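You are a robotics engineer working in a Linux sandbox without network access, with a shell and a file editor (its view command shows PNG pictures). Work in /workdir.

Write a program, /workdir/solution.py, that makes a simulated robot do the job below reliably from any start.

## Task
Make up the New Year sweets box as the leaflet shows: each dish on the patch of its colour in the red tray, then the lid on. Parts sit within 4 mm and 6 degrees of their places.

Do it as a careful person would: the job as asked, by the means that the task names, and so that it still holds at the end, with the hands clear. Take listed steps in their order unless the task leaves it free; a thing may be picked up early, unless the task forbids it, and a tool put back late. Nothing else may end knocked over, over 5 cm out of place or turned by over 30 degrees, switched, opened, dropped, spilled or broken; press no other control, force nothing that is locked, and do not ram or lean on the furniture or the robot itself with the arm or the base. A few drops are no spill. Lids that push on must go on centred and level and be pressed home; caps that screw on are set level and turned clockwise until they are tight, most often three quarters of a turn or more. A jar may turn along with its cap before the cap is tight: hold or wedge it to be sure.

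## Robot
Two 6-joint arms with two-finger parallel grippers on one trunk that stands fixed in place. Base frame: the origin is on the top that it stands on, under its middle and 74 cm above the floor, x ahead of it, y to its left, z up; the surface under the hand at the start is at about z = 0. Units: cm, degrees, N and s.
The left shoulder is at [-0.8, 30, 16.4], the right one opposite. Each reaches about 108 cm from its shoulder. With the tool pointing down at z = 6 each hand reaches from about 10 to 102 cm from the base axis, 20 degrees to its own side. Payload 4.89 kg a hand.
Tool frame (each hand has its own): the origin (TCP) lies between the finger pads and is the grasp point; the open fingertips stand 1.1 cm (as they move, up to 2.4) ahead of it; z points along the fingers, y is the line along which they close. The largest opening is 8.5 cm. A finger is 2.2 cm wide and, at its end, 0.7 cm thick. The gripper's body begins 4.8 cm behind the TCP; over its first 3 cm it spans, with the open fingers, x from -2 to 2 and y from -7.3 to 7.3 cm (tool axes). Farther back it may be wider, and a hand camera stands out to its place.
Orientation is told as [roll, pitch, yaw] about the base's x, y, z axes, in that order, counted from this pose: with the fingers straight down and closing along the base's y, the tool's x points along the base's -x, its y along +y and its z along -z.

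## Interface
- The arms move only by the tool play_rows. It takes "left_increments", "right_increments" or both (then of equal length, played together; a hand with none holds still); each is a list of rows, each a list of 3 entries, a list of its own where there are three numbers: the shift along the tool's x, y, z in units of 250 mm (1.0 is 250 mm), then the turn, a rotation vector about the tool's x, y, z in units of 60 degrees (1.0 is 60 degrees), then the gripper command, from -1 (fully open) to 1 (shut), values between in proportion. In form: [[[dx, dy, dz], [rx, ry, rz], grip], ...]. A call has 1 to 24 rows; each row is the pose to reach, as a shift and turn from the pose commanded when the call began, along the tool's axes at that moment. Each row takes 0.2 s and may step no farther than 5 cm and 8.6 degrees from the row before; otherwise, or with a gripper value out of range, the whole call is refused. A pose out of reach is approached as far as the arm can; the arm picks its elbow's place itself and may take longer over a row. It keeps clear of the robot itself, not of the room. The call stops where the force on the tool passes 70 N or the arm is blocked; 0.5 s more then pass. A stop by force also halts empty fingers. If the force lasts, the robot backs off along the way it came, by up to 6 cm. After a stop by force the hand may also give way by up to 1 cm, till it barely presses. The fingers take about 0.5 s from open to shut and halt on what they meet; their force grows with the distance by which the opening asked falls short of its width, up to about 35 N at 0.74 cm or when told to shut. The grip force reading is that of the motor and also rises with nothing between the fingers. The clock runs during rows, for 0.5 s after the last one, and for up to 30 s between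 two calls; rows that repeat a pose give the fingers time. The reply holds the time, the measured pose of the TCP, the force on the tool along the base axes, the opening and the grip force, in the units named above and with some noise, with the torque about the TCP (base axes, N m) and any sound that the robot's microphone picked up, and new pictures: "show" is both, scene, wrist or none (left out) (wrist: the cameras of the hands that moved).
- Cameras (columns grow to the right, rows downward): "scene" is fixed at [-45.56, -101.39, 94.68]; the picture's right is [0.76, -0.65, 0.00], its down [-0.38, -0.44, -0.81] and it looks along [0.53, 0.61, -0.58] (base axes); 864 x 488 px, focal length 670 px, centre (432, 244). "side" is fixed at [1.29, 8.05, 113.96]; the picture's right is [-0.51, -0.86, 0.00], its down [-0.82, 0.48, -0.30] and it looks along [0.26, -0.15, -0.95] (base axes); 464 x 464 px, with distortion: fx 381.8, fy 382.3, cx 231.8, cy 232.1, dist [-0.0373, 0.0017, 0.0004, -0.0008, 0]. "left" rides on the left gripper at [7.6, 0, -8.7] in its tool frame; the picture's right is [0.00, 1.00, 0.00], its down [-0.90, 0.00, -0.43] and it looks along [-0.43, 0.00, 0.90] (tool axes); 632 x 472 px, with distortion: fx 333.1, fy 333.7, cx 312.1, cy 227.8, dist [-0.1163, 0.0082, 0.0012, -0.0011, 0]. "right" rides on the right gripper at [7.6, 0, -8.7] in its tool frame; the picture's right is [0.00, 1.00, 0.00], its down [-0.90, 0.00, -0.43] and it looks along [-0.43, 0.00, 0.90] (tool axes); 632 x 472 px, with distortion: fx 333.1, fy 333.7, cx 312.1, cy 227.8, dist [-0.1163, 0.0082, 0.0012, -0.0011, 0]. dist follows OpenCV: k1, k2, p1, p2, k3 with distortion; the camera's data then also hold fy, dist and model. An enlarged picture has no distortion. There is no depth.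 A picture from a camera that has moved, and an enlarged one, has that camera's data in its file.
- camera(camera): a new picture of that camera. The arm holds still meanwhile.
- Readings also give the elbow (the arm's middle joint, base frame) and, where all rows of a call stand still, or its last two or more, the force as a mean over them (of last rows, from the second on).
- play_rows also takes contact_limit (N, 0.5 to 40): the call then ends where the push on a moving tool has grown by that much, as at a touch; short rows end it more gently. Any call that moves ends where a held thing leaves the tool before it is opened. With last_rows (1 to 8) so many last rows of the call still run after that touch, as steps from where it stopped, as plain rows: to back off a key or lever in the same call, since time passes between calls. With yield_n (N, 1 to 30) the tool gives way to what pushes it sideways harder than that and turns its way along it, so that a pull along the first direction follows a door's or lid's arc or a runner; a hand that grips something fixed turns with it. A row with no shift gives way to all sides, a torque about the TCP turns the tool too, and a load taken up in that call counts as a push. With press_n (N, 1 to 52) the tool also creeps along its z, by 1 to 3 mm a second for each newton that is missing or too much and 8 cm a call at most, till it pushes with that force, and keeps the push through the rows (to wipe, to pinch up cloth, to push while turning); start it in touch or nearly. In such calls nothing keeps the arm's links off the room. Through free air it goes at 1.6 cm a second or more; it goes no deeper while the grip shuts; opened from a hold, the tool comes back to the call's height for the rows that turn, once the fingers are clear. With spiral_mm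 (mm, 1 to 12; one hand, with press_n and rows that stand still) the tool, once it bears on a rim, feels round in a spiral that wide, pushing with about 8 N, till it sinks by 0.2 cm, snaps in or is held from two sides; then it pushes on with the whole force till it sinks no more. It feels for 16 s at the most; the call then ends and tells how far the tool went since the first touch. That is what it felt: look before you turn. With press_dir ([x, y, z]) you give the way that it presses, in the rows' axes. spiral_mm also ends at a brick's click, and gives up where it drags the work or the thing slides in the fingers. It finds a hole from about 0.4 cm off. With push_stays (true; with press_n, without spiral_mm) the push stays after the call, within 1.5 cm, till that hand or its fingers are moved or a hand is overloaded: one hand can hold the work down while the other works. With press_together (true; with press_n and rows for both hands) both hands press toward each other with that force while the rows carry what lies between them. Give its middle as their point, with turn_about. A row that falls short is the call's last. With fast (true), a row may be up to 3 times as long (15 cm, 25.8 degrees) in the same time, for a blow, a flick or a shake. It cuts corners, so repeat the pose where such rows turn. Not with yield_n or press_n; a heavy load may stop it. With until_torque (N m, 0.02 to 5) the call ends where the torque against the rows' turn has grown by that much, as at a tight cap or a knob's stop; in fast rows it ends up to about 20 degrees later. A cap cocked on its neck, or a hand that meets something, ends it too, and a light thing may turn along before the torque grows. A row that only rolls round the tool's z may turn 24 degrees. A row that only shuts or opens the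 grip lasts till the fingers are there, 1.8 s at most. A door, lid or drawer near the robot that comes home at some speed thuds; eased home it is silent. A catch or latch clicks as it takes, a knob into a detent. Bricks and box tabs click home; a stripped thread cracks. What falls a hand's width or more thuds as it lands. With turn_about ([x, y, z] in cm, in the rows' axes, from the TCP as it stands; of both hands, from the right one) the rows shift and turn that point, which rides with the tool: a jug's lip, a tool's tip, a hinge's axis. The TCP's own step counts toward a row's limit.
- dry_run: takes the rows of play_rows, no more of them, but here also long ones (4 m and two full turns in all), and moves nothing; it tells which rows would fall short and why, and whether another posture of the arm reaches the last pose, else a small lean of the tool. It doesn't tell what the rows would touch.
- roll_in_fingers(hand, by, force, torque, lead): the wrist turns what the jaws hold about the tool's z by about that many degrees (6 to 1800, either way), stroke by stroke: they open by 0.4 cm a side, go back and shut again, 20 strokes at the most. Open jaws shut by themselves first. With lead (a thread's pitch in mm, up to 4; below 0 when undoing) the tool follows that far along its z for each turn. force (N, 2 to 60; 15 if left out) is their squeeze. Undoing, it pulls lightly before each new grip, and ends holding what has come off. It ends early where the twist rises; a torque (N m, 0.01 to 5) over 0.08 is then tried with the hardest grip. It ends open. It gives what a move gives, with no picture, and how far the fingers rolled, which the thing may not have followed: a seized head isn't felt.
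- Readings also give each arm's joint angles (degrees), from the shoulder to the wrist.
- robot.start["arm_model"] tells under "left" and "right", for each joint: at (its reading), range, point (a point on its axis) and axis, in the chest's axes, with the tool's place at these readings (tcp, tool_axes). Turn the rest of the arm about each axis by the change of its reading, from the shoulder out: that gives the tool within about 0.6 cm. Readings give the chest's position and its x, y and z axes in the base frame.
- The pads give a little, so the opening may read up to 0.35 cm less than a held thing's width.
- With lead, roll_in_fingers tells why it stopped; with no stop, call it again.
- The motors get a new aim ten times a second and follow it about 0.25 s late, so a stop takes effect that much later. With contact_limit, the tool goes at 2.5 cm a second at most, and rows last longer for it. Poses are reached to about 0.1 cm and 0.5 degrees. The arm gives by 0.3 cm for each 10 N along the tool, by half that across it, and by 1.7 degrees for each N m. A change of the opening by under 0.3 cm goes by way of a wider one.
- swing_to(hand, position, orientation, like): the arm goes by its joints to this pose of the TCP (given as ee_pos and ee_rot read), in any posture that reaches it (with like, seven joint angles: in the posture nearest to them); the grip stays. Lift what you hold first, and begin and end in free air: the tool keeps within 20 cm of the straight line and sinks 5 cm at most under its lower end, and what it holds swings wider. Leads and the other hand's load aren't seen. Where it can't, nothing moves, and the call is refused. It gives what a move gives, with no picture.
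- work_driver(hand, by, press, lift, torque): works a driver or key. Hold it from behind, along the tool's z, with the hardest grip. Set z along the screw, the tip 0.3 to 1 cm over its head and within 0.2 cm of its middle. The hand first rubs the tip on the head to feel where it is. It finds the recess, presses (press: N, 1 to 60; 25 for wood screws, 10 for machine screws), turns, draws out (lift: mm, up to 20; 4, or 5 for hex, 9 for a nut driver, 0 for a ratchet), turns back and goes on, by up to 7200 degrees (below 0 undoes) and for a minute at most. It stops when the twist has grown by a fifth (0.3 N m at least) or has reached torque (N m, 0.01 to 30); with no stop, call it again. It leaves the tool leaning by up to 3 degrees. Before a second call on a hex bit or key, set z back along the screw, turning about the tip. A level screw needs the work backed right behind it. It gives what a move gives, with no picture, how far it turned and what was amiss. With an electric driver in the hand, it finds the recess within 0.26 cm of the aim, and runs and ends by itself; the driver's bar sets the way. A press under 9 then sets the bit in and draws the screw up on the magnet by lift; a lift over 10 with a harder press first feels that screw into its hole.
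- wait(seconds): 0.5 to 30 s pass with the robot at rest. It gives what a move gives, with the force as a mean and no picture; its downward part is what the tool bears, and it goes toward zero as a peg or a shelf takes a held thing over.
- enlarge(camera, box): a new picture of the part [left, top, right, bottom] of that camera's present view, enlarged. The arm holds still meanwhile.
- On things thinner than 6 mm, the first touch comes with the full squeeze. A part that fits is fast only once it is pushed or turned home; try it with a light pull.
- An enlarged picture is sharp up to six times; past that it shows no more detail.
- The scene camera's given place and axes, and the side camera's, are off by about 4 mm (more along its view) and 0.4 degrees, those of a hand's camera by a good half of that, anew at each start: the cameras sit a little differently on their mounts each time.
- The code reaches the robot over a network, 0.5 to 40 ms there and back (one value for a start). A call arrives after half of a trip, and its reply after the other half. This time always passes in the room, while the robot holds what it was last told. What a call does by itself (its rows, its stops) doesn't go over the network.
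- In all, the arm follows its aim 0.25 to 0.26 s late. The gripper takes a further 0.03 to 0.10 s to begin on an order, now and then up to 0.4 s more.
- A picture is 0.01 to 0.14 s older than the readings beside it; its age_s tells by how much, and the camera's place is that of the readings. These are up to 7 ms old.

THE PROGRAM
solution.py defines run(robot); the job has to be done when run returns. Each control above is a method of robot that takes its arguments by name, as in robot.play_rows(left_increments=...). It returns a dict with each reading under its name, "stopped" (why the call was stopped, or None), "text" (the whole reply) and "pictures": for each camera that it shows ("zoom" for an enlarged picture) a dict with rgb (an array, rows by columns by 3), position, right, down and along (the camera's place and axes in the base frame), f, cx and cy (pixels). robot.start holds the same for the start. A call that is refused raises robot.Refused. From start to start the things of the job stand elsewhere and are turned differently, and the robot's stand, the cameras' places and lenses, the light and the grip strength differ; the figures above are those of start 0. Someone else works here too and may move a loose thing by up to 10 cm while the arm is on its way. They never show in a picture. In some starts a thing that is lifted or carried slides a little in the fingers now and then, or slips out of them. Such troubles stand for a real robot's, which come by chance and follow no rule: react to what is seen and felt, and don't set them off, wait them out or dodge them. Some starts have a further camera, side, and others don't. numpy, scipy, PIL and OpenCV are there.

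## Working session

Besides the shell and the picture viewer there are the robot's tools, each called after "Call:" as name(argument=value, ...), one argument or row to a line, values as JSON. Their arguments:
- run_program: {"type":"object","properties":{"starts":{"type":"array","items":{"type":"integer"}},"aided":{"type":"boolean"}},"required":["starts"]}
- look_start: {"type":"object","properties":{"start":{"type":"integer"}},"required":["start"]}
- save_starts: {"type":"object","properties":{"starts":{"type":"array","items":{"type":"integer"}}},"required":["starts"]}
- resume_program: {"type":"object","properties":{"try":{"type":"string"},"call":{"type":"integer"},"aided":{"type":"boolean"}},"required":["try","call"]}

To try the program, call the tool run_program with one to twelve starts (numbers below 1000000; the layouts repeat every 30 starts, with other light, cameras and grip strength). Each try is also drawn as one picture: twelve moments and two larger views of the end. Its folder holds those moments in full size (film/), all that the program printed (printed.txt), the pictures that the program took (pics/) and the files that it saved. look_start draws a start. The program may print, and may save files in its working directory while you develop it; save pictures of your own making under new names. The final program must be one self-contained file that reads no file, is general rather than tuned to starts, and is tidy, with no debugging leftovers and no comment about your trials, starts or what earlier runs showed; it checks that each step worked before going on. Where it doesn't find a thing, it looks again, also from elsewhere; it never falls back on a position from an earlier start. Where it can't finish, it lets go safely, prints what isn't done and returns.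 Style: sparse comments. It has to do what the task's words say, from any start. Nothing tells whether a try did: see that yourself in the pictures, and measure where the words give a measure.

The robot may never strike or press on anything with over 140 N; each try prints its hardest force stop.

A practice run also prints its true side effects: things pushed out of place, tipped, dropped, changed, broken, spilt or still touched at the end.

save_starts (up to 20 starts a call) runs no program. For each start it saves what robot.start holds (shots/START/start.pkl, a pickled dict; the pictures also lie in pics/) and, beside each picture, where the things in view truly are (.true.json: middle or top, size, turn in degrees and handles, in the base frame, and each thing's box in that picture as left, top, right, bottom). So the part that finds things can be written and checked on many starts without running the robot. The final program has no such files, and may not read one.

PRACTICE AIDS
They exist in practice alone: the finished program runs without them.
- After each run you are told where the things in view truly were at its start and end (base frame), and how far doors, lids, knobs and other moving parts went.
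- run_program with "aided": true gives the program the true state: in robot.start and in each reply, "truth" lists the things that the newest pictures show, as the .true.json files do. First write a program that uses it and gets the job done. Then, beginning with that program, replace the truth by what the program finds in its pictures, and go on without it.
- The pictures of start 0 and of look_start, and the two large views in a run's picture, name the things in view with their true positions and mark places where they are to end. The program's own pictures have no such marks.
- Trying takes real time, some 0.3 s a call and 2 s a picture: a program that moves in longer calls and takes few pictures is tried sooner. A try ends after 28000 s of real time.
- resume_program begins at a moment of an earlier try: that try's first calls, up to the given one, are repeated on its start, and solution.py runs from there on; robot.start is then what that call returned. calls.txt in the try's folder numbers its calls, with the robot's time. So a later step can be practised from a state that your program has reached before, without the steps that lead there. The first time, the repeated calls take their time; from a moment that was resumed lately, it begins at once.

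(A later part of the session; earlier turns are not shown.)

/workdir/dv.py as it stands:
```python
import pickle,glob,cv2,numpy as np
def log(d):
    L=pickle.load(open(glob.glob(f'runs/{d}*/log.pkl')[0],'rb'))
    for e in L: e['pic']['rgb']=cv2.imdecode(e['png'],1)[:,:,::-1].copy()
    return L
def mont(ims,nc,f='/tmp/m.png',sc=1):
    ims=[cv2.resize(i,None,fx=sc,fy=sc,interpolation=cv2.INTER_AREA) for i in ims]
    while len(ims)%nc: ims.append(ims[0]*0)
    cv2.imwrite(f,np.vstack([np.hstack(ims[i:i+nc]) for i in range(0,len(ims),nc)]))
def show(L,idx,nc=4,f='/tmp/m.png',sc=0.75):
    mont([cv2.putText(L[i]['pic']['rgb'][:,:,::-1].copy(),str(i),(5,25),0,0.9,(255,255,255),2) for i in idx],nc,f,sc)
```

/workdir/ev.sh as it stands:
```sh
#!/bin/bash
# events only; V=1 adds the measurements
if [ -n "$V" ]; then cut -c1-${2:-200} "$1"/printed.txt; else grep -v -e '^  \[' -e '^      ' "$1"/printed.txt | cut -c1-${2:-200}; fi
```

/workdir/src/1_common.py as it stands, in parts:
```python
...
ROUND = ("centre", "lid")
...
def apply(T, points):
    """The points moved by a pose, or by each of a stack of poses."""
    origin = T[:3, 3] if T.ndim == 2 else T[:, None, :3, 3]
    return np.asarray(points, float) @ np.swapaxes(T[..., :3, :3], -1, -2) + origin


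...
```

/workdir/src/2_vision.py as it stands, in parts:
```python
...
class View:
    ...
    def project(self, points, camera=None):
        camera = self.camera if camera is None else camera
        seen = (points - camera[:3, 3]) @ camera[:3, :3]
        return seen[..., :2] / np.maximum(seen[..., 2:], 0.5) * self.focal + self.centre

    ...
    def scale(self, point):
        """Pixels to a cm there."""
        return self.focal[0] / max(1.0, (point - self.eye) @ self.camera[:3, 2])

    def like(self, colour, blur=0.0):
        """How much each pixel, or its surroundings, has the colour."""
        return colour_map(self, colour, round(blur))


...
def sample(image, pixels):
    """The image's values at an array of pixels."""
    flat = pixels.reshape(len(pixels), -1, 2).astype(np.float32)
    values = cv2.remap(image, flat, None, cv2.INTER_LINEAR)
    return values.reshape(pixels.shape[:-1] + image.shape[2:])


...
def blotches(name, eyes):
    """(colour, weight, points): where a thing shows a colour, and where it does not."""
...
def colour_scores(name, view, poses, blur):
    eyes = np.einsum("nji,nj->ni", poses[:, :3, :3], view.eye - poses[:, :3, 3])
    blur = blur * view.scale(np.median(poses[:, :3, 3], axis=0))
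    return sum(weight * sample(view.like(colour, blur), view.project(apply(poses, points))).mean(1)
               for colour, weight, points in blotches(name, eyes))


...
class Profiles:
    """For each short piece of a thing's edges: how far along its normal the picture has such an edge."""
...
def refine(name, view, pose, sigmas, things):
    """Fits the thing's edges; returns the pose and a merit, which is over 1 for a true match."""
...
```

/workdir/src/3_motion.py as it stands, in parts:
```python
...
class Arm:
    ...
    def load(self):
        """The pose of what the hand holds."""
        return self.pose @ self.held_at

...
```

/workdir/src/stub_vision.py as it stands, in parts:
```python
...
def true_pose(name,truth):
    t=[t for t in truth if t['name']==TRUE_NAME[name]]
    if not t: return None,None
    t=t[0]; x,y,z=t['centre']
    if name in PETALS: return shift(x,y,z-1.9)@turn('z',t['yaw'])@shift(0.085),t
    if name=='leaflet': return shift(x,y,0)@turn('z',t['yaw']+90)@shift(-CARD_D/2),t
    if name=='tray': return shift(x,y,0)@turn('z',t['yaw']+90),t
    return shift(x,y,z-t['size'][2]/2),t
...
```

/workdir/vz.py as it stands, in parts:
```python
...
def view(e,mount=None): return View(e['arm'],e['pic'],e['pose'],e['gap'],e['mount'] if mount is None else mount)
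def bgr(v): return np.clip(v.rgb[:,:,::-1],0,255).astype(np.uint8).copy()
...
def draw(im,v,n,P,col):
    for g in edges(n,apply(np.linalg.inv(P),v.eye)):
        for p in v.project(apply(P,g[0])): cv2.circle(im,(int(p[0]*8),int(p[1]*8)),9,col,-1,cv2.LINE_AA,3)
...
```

```bash
cd /workdir && V=1 ./ev.sh runs/022_start5 170 | grep -B1 -A0 "NOT SEEN"; V=1 ./ev.sh runs/022_start12 170 | grep -B1 -A4 "NOT SEEN"; for k in 4 10 11; do V=1 ./ev.sh runs/022_start$k 170 | grep -B8 -A2 "inspect \['pink"; done; V=1 ./ev.sh runs/021_start1 170 | grep -B4 -A2 "inspect \['blue"
```

```text
  [77] t=578 call 329 look right advance/pick/confirm [ 40.5 -25.2   9.9] gap 5.13
    target lid NOT SEEN
--
  [80] t=592 call 341 look right advance/pick/confirm [ 40.5 -25.2  10. ] gap 5.1
    target lid NOT SEEN
--
  [83] t=605 call 353 look right advance/pick/confirm [ 40.6 -25.1   9.8] gap 5.12
    target lid NOT SEEN
--
  [86] t=619 call 365 look right advance/pick/confirm [ 40.6 -25.2   9.8] gap 5.12
    target lid NOT SEEN
--
  [89] t=633 call 377 look right advance/pick/confirm [ 40.5 -25.2   9.9] gap 5.11
    target lid NOT SEEN
--
  [93] t=655 call 394 look right advance/place/measure_hold [ 40.6 -25.2   8.7] gap 2.75
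    held lid NOT SEEN
  [18] t=154 call 78 look right inspect/<genexpr>/views_of [31.3 -6.3 16.8] gap 8.53
    target purple NOT SEEN
  [19] t=159 call 81 look right inspect/<genexpr>/views_of [28.9 -6.3 28.6] gap 8.53
    target purple NOT SEEN
  [20] t=168 call 84 look right inspect/<genexpr>/views_of [29.8 -8.6 16.8] gap 8.53
    target purple NOT SEEN
  [21] t=177 call 88 look right inspect/<genexpr>/views_of [29.8 -3.8 16.8] gap 8.53
      saw purple [16.76  1.09 -0.  ] yaw -45.1 tilt 0.0  off seat 17.97 27.0  ERR [ 0.1   0.05 -0.  ] yaw -0.1 tilt 0.0/0
review [] t=177
  [22] t=187 call 93 look left recover/review/views_of [33.7 12.1 22.6] gap 0.0
--
  [81] t=635 call 347 look right advance/place/measure_hold [ 41.8 -16.5   8.8] gap 2.79
    held lid NOT SEEN
      held lid change [0. 0. 0.] 0.0 vs seat [28.54  9.77  0.63] yaw 0.0 tilt 0.1 tray [32. 12.] -0.3  ERR [ 0.02 -0.02  0.03] yaw 0.0 tilt 0.1/0
insert ['right', 'lid'] t=641
  [82] t=641 call 351 look right place/insert/measure_hold [32.  12.1 13.2] gap 2.79
      held lid change [-0.07  0.08 -0.04] 0.8 vs seat [-0.07  0.11  4.98] yaw 0.0 tilt 1.1 tray [32.02 12.05] -0.2  ERR [-0.04  0.03  0.08] yaw 0.0 tilt 1.1/0
      saw lid [ 46.47 -22.71   0.  ] yaw -89.8 tilt 0.0  off seat 33.09 0.0  ERR [-0.03 -0.01  0.  ] yaw -0.0 tilt 0.0/0
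review [] t=685
    play left to [33.59  7.04 22.7 ] at [33.25  7.08 22.45] [] F [-0.3, 0.0, 0.2] M [-0.01, 0.04, -0.03] gap 6.61  []
  [90] t=695 call 410 look left recover/review/views_of [33.2  7.1 22.4] gap 6.61
      saw blue [27.11  3.5   0.6 ] yaw -144.2 tilt 0.0  off seat 0.04 0.4  ERR [-0.02 -0.05  0.  ] yaw -0.2 tilt 0.0/0
      saw centre [31.95  7.01  0.6 ] yaw -90.1 tilt 0.0  off seat 0.03 0.0  ERR [-0.05  0.01  0.  ] yaw -0.0 tilt 0.0/0
      saw green [27.13 10.49  0.6 ] yaw 144.5 tilt 0.0  off seat 0.03 0.3  ERR [-0.1   0.04  0.  ] yaw -0.5 tilt 0.0/0
      saw pink [38.42  7.18  0.05] yaw 0.5 tilt 4.2 ASKEW off seat 0.73 4.3  ERR [ 0.31  0.02 -0.56] yaw 0.5 tilt 4.2/0
inspect ['pink'] t=695
  [91] t=703 call 413 look left inspect/<genexpr>/views_of [41.4  7.1 17.1] gap 6.61
      saw pink [37.95  7.07  0.6 ] yaw 0.3 tilt 0.0  off seat 0.11 0.1  ERR [-0.04 -0.03  0.  ] yaw 0.3 tilt 0.0/0
  [63] t=507 call 275 look left work/advance/place [32.1 -8.  13.8] gap 6.53
      saw centre [31.94 -7.96  0.6 ] yaw -120.1 tilt 0.0  off seat 0.04 0.0  ERR [-0.06  0.04  0.  ] yaw -0.0 tilt 0.0/0
review [] t=507
  [64] t=518 call 280 look right advance/review/views_of [33.6 -8.  22.7] gap 0.0
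      saw blue [ 27.04 -11.45   0.6 ] yaw -144.8 tilt 0.0  off seat 0.06 0.6  ERR [-0.09 -0.    0.  ] yaw 0.2 tilt 0.0/0
      saw centre [31.91 -7.99  0.6 ] yaw -119.9 tilt 0.0  off seat 0.04 0.0  ERR [-0.09  0.01  0.  ] yaw -0.0 tilt 0.0/0
      saw green [27.13 -4.44  0.6 ] yaw 144.0 tilt 0.0  off seat 0.03 0.1  ERR [-0.1   0.01  0.  ] yaw -0.0 tilt 0.0/0
      saw pink [38.57 -7.89  0.04] yaw 0.6 tilt 7.6 ASKEW off seat 0.84 7.7  ERR [ 0.43  0.01 -0.59] yaw 0.6 tilt 7.6/0
inspect ['pink'] t=518
  [65] t=526 call 283 look right inspect/<genexpr>/views_of [41.3 -7.7 17. ] gap 0.0
      saw pink [37.87 -7.84  0.6 ] yaw 0.2 tilt 0.0  off seat 0.23 0.9  ERR [-0.02  0.06 -0.  ] yaw 0.2 tilt 0.0/0
recover ['left'] t=380
inspect ['green'] t=382
  [50] t=386 call 209 look left inspect/<genexpr>/views_of [46.  31.1 17. ] gap 0.01
      saw green [43.35 30.66 -0.  ] yaw 25.5 tilt 0.0  off seat 22.22 118.7  ERR [-0.02  0.03 -0.  ] yaw 0.5 tilt 0.0/0
review [] t=386
  [51] t=392 call 212 look left recover/review/views_of [33.6 12.  22.7] gap 0.01
      saw blue [27.18  8.46  0.6 ] yaw -143.3 tilt 0.0  off seat 0.08 0.6  ERR [-0.05  0.01  0.  ] yaw -0.3 tilt 0.0/0
      saw pink [38.45 12.03  0.08] yaw -0.2 tilt 5.4 ASKEW off seat 0.72 5.4  ERR [ 0.39 -0.05 -0.54] yaw -0.2 tilt 5.4/0
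inspect ['pink'] t=392
  [52] t=397 call 215 look left inspect/<genexpr>/views_of [41.3 12.2 17. ] gap 0.01
      saw pink [37.92 12.08  0.6 ] yaw -0.2 tilt 0.0  off seat 0.08 0.1  ERR [ 0.04 -0.02  0.  ] yaw -0.2 tilt 0.0/0
      saw centre [32.    1.98  0.6 ] yaw -90.1 tilt 0.0  off seat 0.04 0.0  ERR [ 0.   -0.02  0.  ] yaw 0.0 tilt 0.0/0
review [] t=426
  [58] t=431 call 238 look left advance/review/views_of [33.7  2.  22.7] gap 6.61
      saw blue [27.04 -1.27 -0.2 ] yaw -143.9 tilt 5.9 ASKEW off seat 0.86 5.9  ERR [-0.07  0.13 -0.81] yaw 0.1 tilt 5.9/0
inspect ['blue'] t=431
  [59] t=436 call 241 look left inspect/<genexpr>/views_of [29.8 -1.3 16.5] gap 6.61
      saw blue [27.25 -1.62  0.6 ] yaw -144.0 tilt 0.0  off seat 0.11 0.1  ERR [ 0.02 -0.07  0.  ] yaw 0.0 tilt 0.0/0
```

```bash
cd /workdir && export OMP_NUM_THREADS=1 OPENBLAS_NUM_THREADS=1 && cat > t21.py <<'EOF'
from vz import *
ims=[]
for d,idx,n in (('022_start5',(76,77,93),'lid'),('022_start12',(81,),'lid'),('022_start12',(18,19,20,21),'purple')):
    L=log(d)
    for i in idx:
        e=L[i]; v=view(e); T,t=true_pose(n,e['truth']); im=bgr(v)
        if T is not None:
            P,m=refine(n,v,T,[1,1,0,0,0,0 if n in ROUND else 10],e['things']); draw(im,v,n,P,(255,255,255))
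            eyes=apply(np.linalg.inv(P),v.eye)[None]
            parts=[(c,round(float(sample(v.like(c,0.05*v.scale(P[:3,3])),v.project(apply(P[None],p))).mean()),2)) for c,w,p in blotches(n,eyes)]
            s=Profiles(n,v,P,0.2,e['things'])
            print(d,i,T[:3,3],'merit %.2f col %.2f'%(m,colour_scores(n,v,P[None],0.05)[0]),parts,'clear %.2f'%s.clear[s.telling].mean())
        else: print(d,i,'not in view', e['things'].get(n)[:3,3])
        ims.append(im)
mont(ims,4,sc=0.62)
EOF
python3 t21.py
```

```text
022_start5 76 [ 40.7 -25.2   0. ] merit 3.36 col 0.77 [('red', 0.99), ('red', 0.62), ('red', 0.01), ('gold', 0.75)] clear 0.92
022_start5 77 [ 40.7 -25.2   0. ] merit 0.85 col 0.47 [('red', 0.67), ('red', 0.32), ('red', 0.01), ('gold', 0.48)] clear 0.90
022_start5 93 [ 40.7 -25.2   1.2] merit 0.11 col 0.18 [('red', 0.26), ('red', 0.25), ('red', 0.02), ('gold', 0.07)] clear 0.72
022_start12 81 [ 41.8 -16.5   1.2] merit 0.23 col 0.25 [('red', 0.22), ('red', 0.3), ('red', 0.01), ('gold', 0.23)] clear 0.76
022_start12 18 [16.66  1.04  0.  ] merit 0.00 col 0.15 [('purple', 0.2), ('purple', 0.06), ('purple', 0.0), ('any', 0.01)] clear 0.15
022_start12 19 [16.66  1.04  0.  ] merit 0.00 col 0.39 [('purple', 0.48), ('purple', 0.36), ('purple', 0.0), ('any', 0.09)] clear 0.59
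022_start12 20 [16.66  1.04  0.  ] merit 0.00 col -0.00 [('purple', 0.0), ('purple', 0.0), ('purple', 0.0), ('any', 0.0)] clear 0.00
022_start12 21 [16.66  1.04  0.  ] merit 4.99 col 0.77 [('purple', 0.93), ('purple', 0.59), ('purple', 0.0), ('any', 0.11)] clear 1.00
```

View /tmp/m.png

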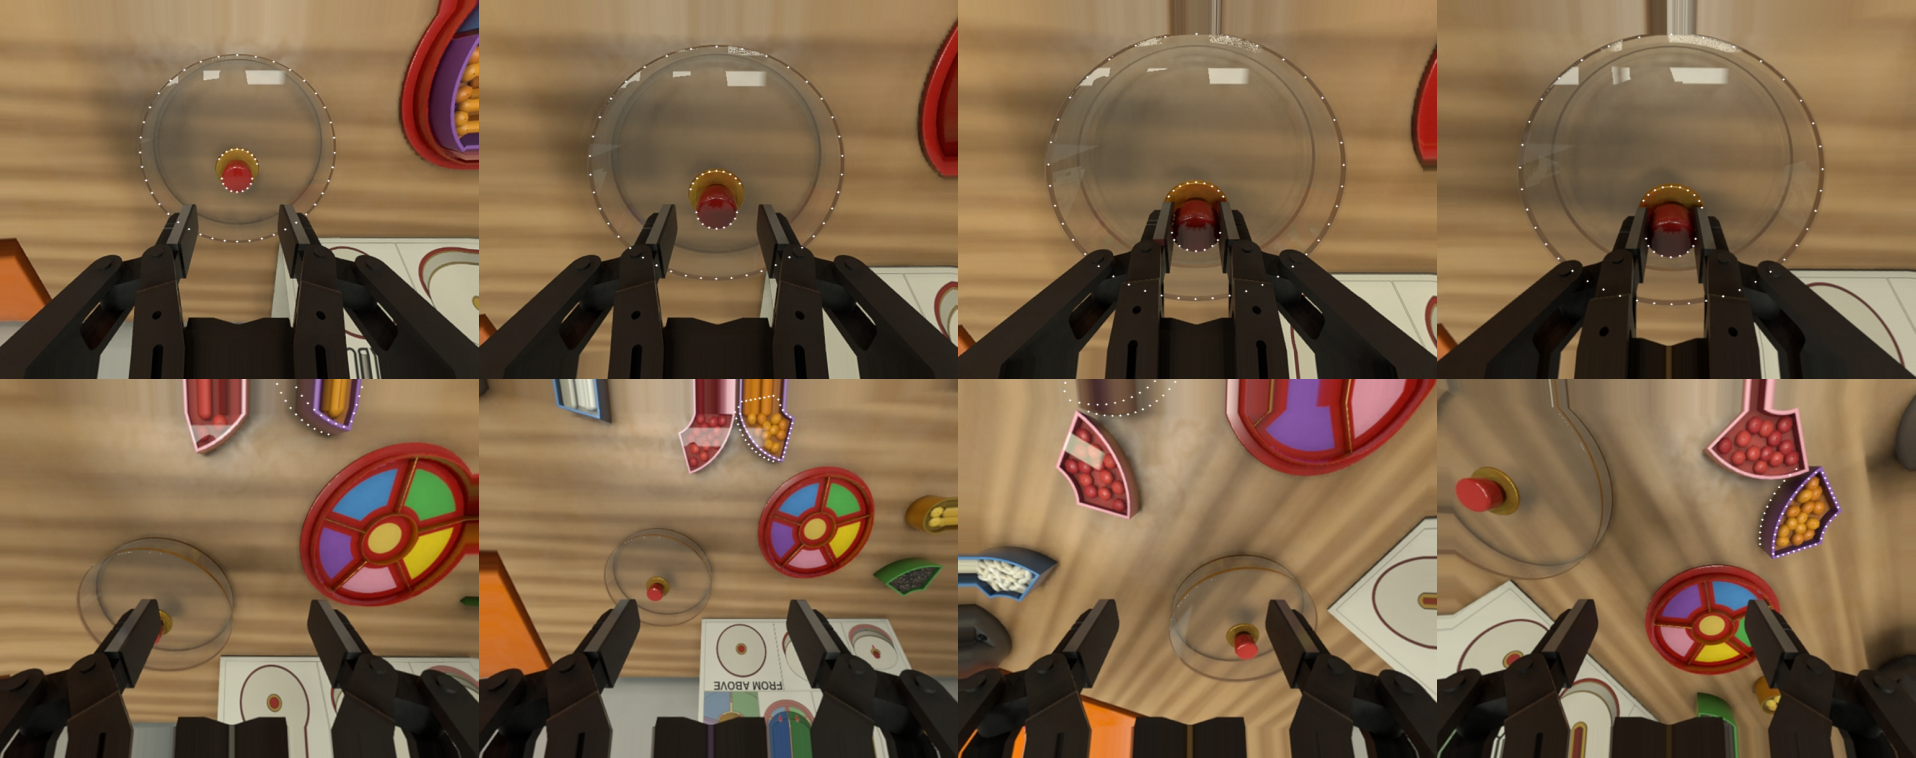

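```bash
cd /workdir && export OMP_NUM_THREADS=1 OPENBLAS_NUM_THREADS=1 && cat > t22.py <<'EOF'
from vz import *
import os
for d in sorted(os.listdir('runs')):
    if d[:3] not in ('020','021','022') or not os.path.exists(f'runs/{d}/log.pkl'): continue
    L=pickle.load(open(f'runs/{d}/log.pkl','rb'))
    k=[i for i,e in enumerate(L) if e['part']=='lid' and e['stack'][-1] in('confirm','measure_hold')]
    for i in k[1:3]+k[-1:]:
        e=L[i]; e['pic']['rgb']=cv2.imdecode(e['png'],1)[:,:,::-1].copy(); v=view(e); T,t=true_pose('lid',e['truth'])
        if T is None: continue
        if e['holds']: T=e['pose']@L[min(i+1,k[-1])]['held_at'] if L[min(i+1,k[-1])]['holds'] else T
        P,m=refine('lid',v,T,[.3,.3,0.1,0,0,0],e['things']); eyes=apply(np.linalg.inv(P),v.eye)[None]
        out=[]
        for j,(c,w,p) in enumerate(blotches('lid',eyes)):
            px=v.project(apply(P[None],p)); ok=sample(v.clear,px)[0]>0.9
            out.append('%s %s'%(np.median(sample(v.hue,px)[0][ok],axis=0),np.median(sample(v.rgb,px)[0][ok],axis=0).round()) if j!=2 else '')
        print(d[4:],i,'%.1f'%m,*out)
EOF
python3 t22.py 2>/dev/null
```

```text
start0 71 2.3 [0.65 0.12] [90. 42. 36.] [0.62 0.14] [84. 41. 35.]  [0.26 0.95] [130. 100.  35.]
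start0 72 0.5 [0.39 0.12] [67. 42. 36.] [0.92 0.14] [69. 29. 14.]  [0.35 0.92] [117.  81.  28.]
start0 74 0.9 [0.49 0.1 ] [69. 41. 36.] [0.75 0.13] [72. 27. 23.]  [0.3  0.92] [80. 56. 22.]
start1 61 1.8 [0.76 0.12] [135.  58.  52.] [0.72 0.12] [128.  55.  49.]  [0.39 1.  ] [111.  71.  21.]
start1 62 0.4 [0.55 0.11] [95. 50. 44.] [0.96 0.16] [85. 31. 14.]  [0.72 1.11] [92. 44. 10.]
start1 64 1.8 [0.79 0.1 ] [125.  50.  45.] [0.86 0.12] [117.  39.  33.]  [0.41 0.98] [100.  64.  19.]
start17 62 1.8 [0.69 0.11] [117.  53.  47.] [0.7  0.12] [111.  52.  46.]  [0.31 0.92] [127.  90.  31.]
start17 63 0.4 [0.41 0.11] [72. 44. 39.] [0.79 0.11] [71. 31. 16.]  [0.42 0.94] [90. 58. 18.]
start17 65 1.7 [0.64 0.07] [84. 40. 37.] [0.73 0.09] [76. 27. 24.]  [0.29 0.88] [78. 59. 23.]
start2 64 1.8 [0.72 0.11] [108.  48.  42.] [0.65 0.1 ] [97. 45. 41.]  [0.31 0.87] [131.  93.  34.]
start2 65 0.4 [0.43 0.08] [62. 37. 34.] [0.84 0.18] [63. 26. 12.]  [0.34 0.94] [105.  65.  20.]
start2 67 0.7 [0.5  0.06] [62. 34. 31.] [0.64 0.08] [58. 25. 22.]  [0.27 0.87] [69. 51. 21.]
start8 61 2.1 [0.66 0.07] [83. 38. 35.] [0.59 0.09] [76. 38. 34.]  [0.24 0.85] [108.  83.  30.]
start8 62 0.7 [0.35 0.07] [56. 36. 34.] [0.8  0.08] [61. 25. 13.]  [0.29 0.91] [108.  78.  27.]
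start8 64 0.7 [0.33 0.05] [54. 37. 34.] [0.59 0.06] [58. 24. 23.]  [0.28 0.86] [82. 60. 21.]
start10 67 2.0 [0.75 0.14] [111.  48.  40.] [0.76 0.16] [94. 46. 39.]  [0.33 1.05] [110.  77.  22.]
start10 68 0.2 [0.48 0.13] [80. 46. 40.] [0.97 0.14] [75. 28. 15.]  [0.57 1.05] [94. 52. 13.]
start10 80 0.7 [0.47 0.08] [72. 42. 38.] [0.74 0.1 ] [70. 31. 26.]  [0.34 0.91] [81. 56. 19.]
start11 78 2.2 [0.68 0.09] [80. 35. 32.] [0.66 0.1 ] [76. 35. 30.]  [0.26 0.9 ] [95. 72. 25.]
start11 79 0.6 [0.4 0.1] [56. 34. 31.] [0.85 0.13] [57. 24. 15.]  [0.37 0.94] [86. 57. 18.]
start11 81 0.7 [0.34 0.05] [43. 29. 27.] [0.56 0.07] [46. 20. 17.]  [0.27 0.92] [73. 54. 17.]
start12 80 1.7 [0.63 0.11] [96. 47. 41.] [0.6  0.12] [89. 46. 40.]  [0.29 0.91] [126.  94.  33.]
start12 81 0.2 [0.37 0.11] [64. 42. 37.] [0.8  0.14] [67. 27. 17.]  [0.42 0.93] [101.  64.  20.]
start12 83 1.7 [0.61 0.1 ] [84. 42. 38.] [0.65 0.11] [75. 32. 24.]  [0.29 0.89] [98. 71. 25.]
start3 64 2.1 [0.66 0.09] [100.  47.  42.] [0.62 0.1 ] [94. 46. 41.]  [0.28 0.91] [115.  85.  29.]
start3 65 0.6 [0.39 0.09] [73. 45. 41.] [0.9 0.1] [70. 32. 17.]  [0.39 1.  ] [110.  72.  20.]
start3 67 1.3 [0.59 0.07] [86. 44. 40.] [0.74 0.08] [78. 31. 28.]  [0.3  0.86] [92. 66. 23.]
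start4 87 1.8 [0.66 0.12] [94. 44. 38.] [0.63 0.14] [90. 42. 36.]  [0.31 0.92] [98. 68. 23.]
start4 88 0.2 [0.38 0.12] [64. 42. 36.] [0.82 0.14] [64. 26. 13.]  [0.49 0.97] [87. 49. 14.]
start4 96 1.6 [0.61 0.08] [76. 37. 34.] [0.75 0.08] [69. 27. 23.]  [0.31 0.9 ] [85. 58. 18.]
start5 77 0.8 [0.57 0.12] [90. 48. 41.] [0.59 0.13] [92. 47. 41.]  [0.39 0.93] [121.  78.  26.]
start5 79 3.4 [1.01 0.15] [160.  53.  45.] [0.86 0.15] [144.  58.  46.]  [0.3  0.87] [158. 114.  43.]
start5 95 1.5 [0.61 0.09] [83. 41. 37.] [0.74 0.1 ] [77. 30. 27.]  [0.32 0.91] [81. 54. 17.]
start7 60 1.9 [0.8  0.12] [108.  42.  37.] [0.8  0.12] [93. 40. 35.]  [0.32 0.95] [112.  77.  25.]
start7 61 0.4 [0.44 0.12] [68. 41. 35.] [0.92 0.12] [66. 26. 15.]  [0.45 0.99] [98. 59. 16.]
start7 68 0.4 [0.33 0.07] [51. 35. 32.] [0.5  0.08] [51. 25. 21.]  [0.28 0.91] [70. 54. 17.]
start9 62 2.9 [0.78 0.14] [101.  41.  35.] [0.76 0.14] [87. 39. 34.]  [0.32 1.08] [107.  77.  20.]
start9 63 0.9 [0.48 0.13] [66. 37. 31.] [0.89 0.13] [66. 25. 12.]  [0.38 1.24] [92. 57. 12.]
start9 65 1.4 [0.58 0.08] [68. 35. 32.] [0.65 0.1 ] [72. 29. 23.]  [0.29 0.92] [72. 54. 17.]
```

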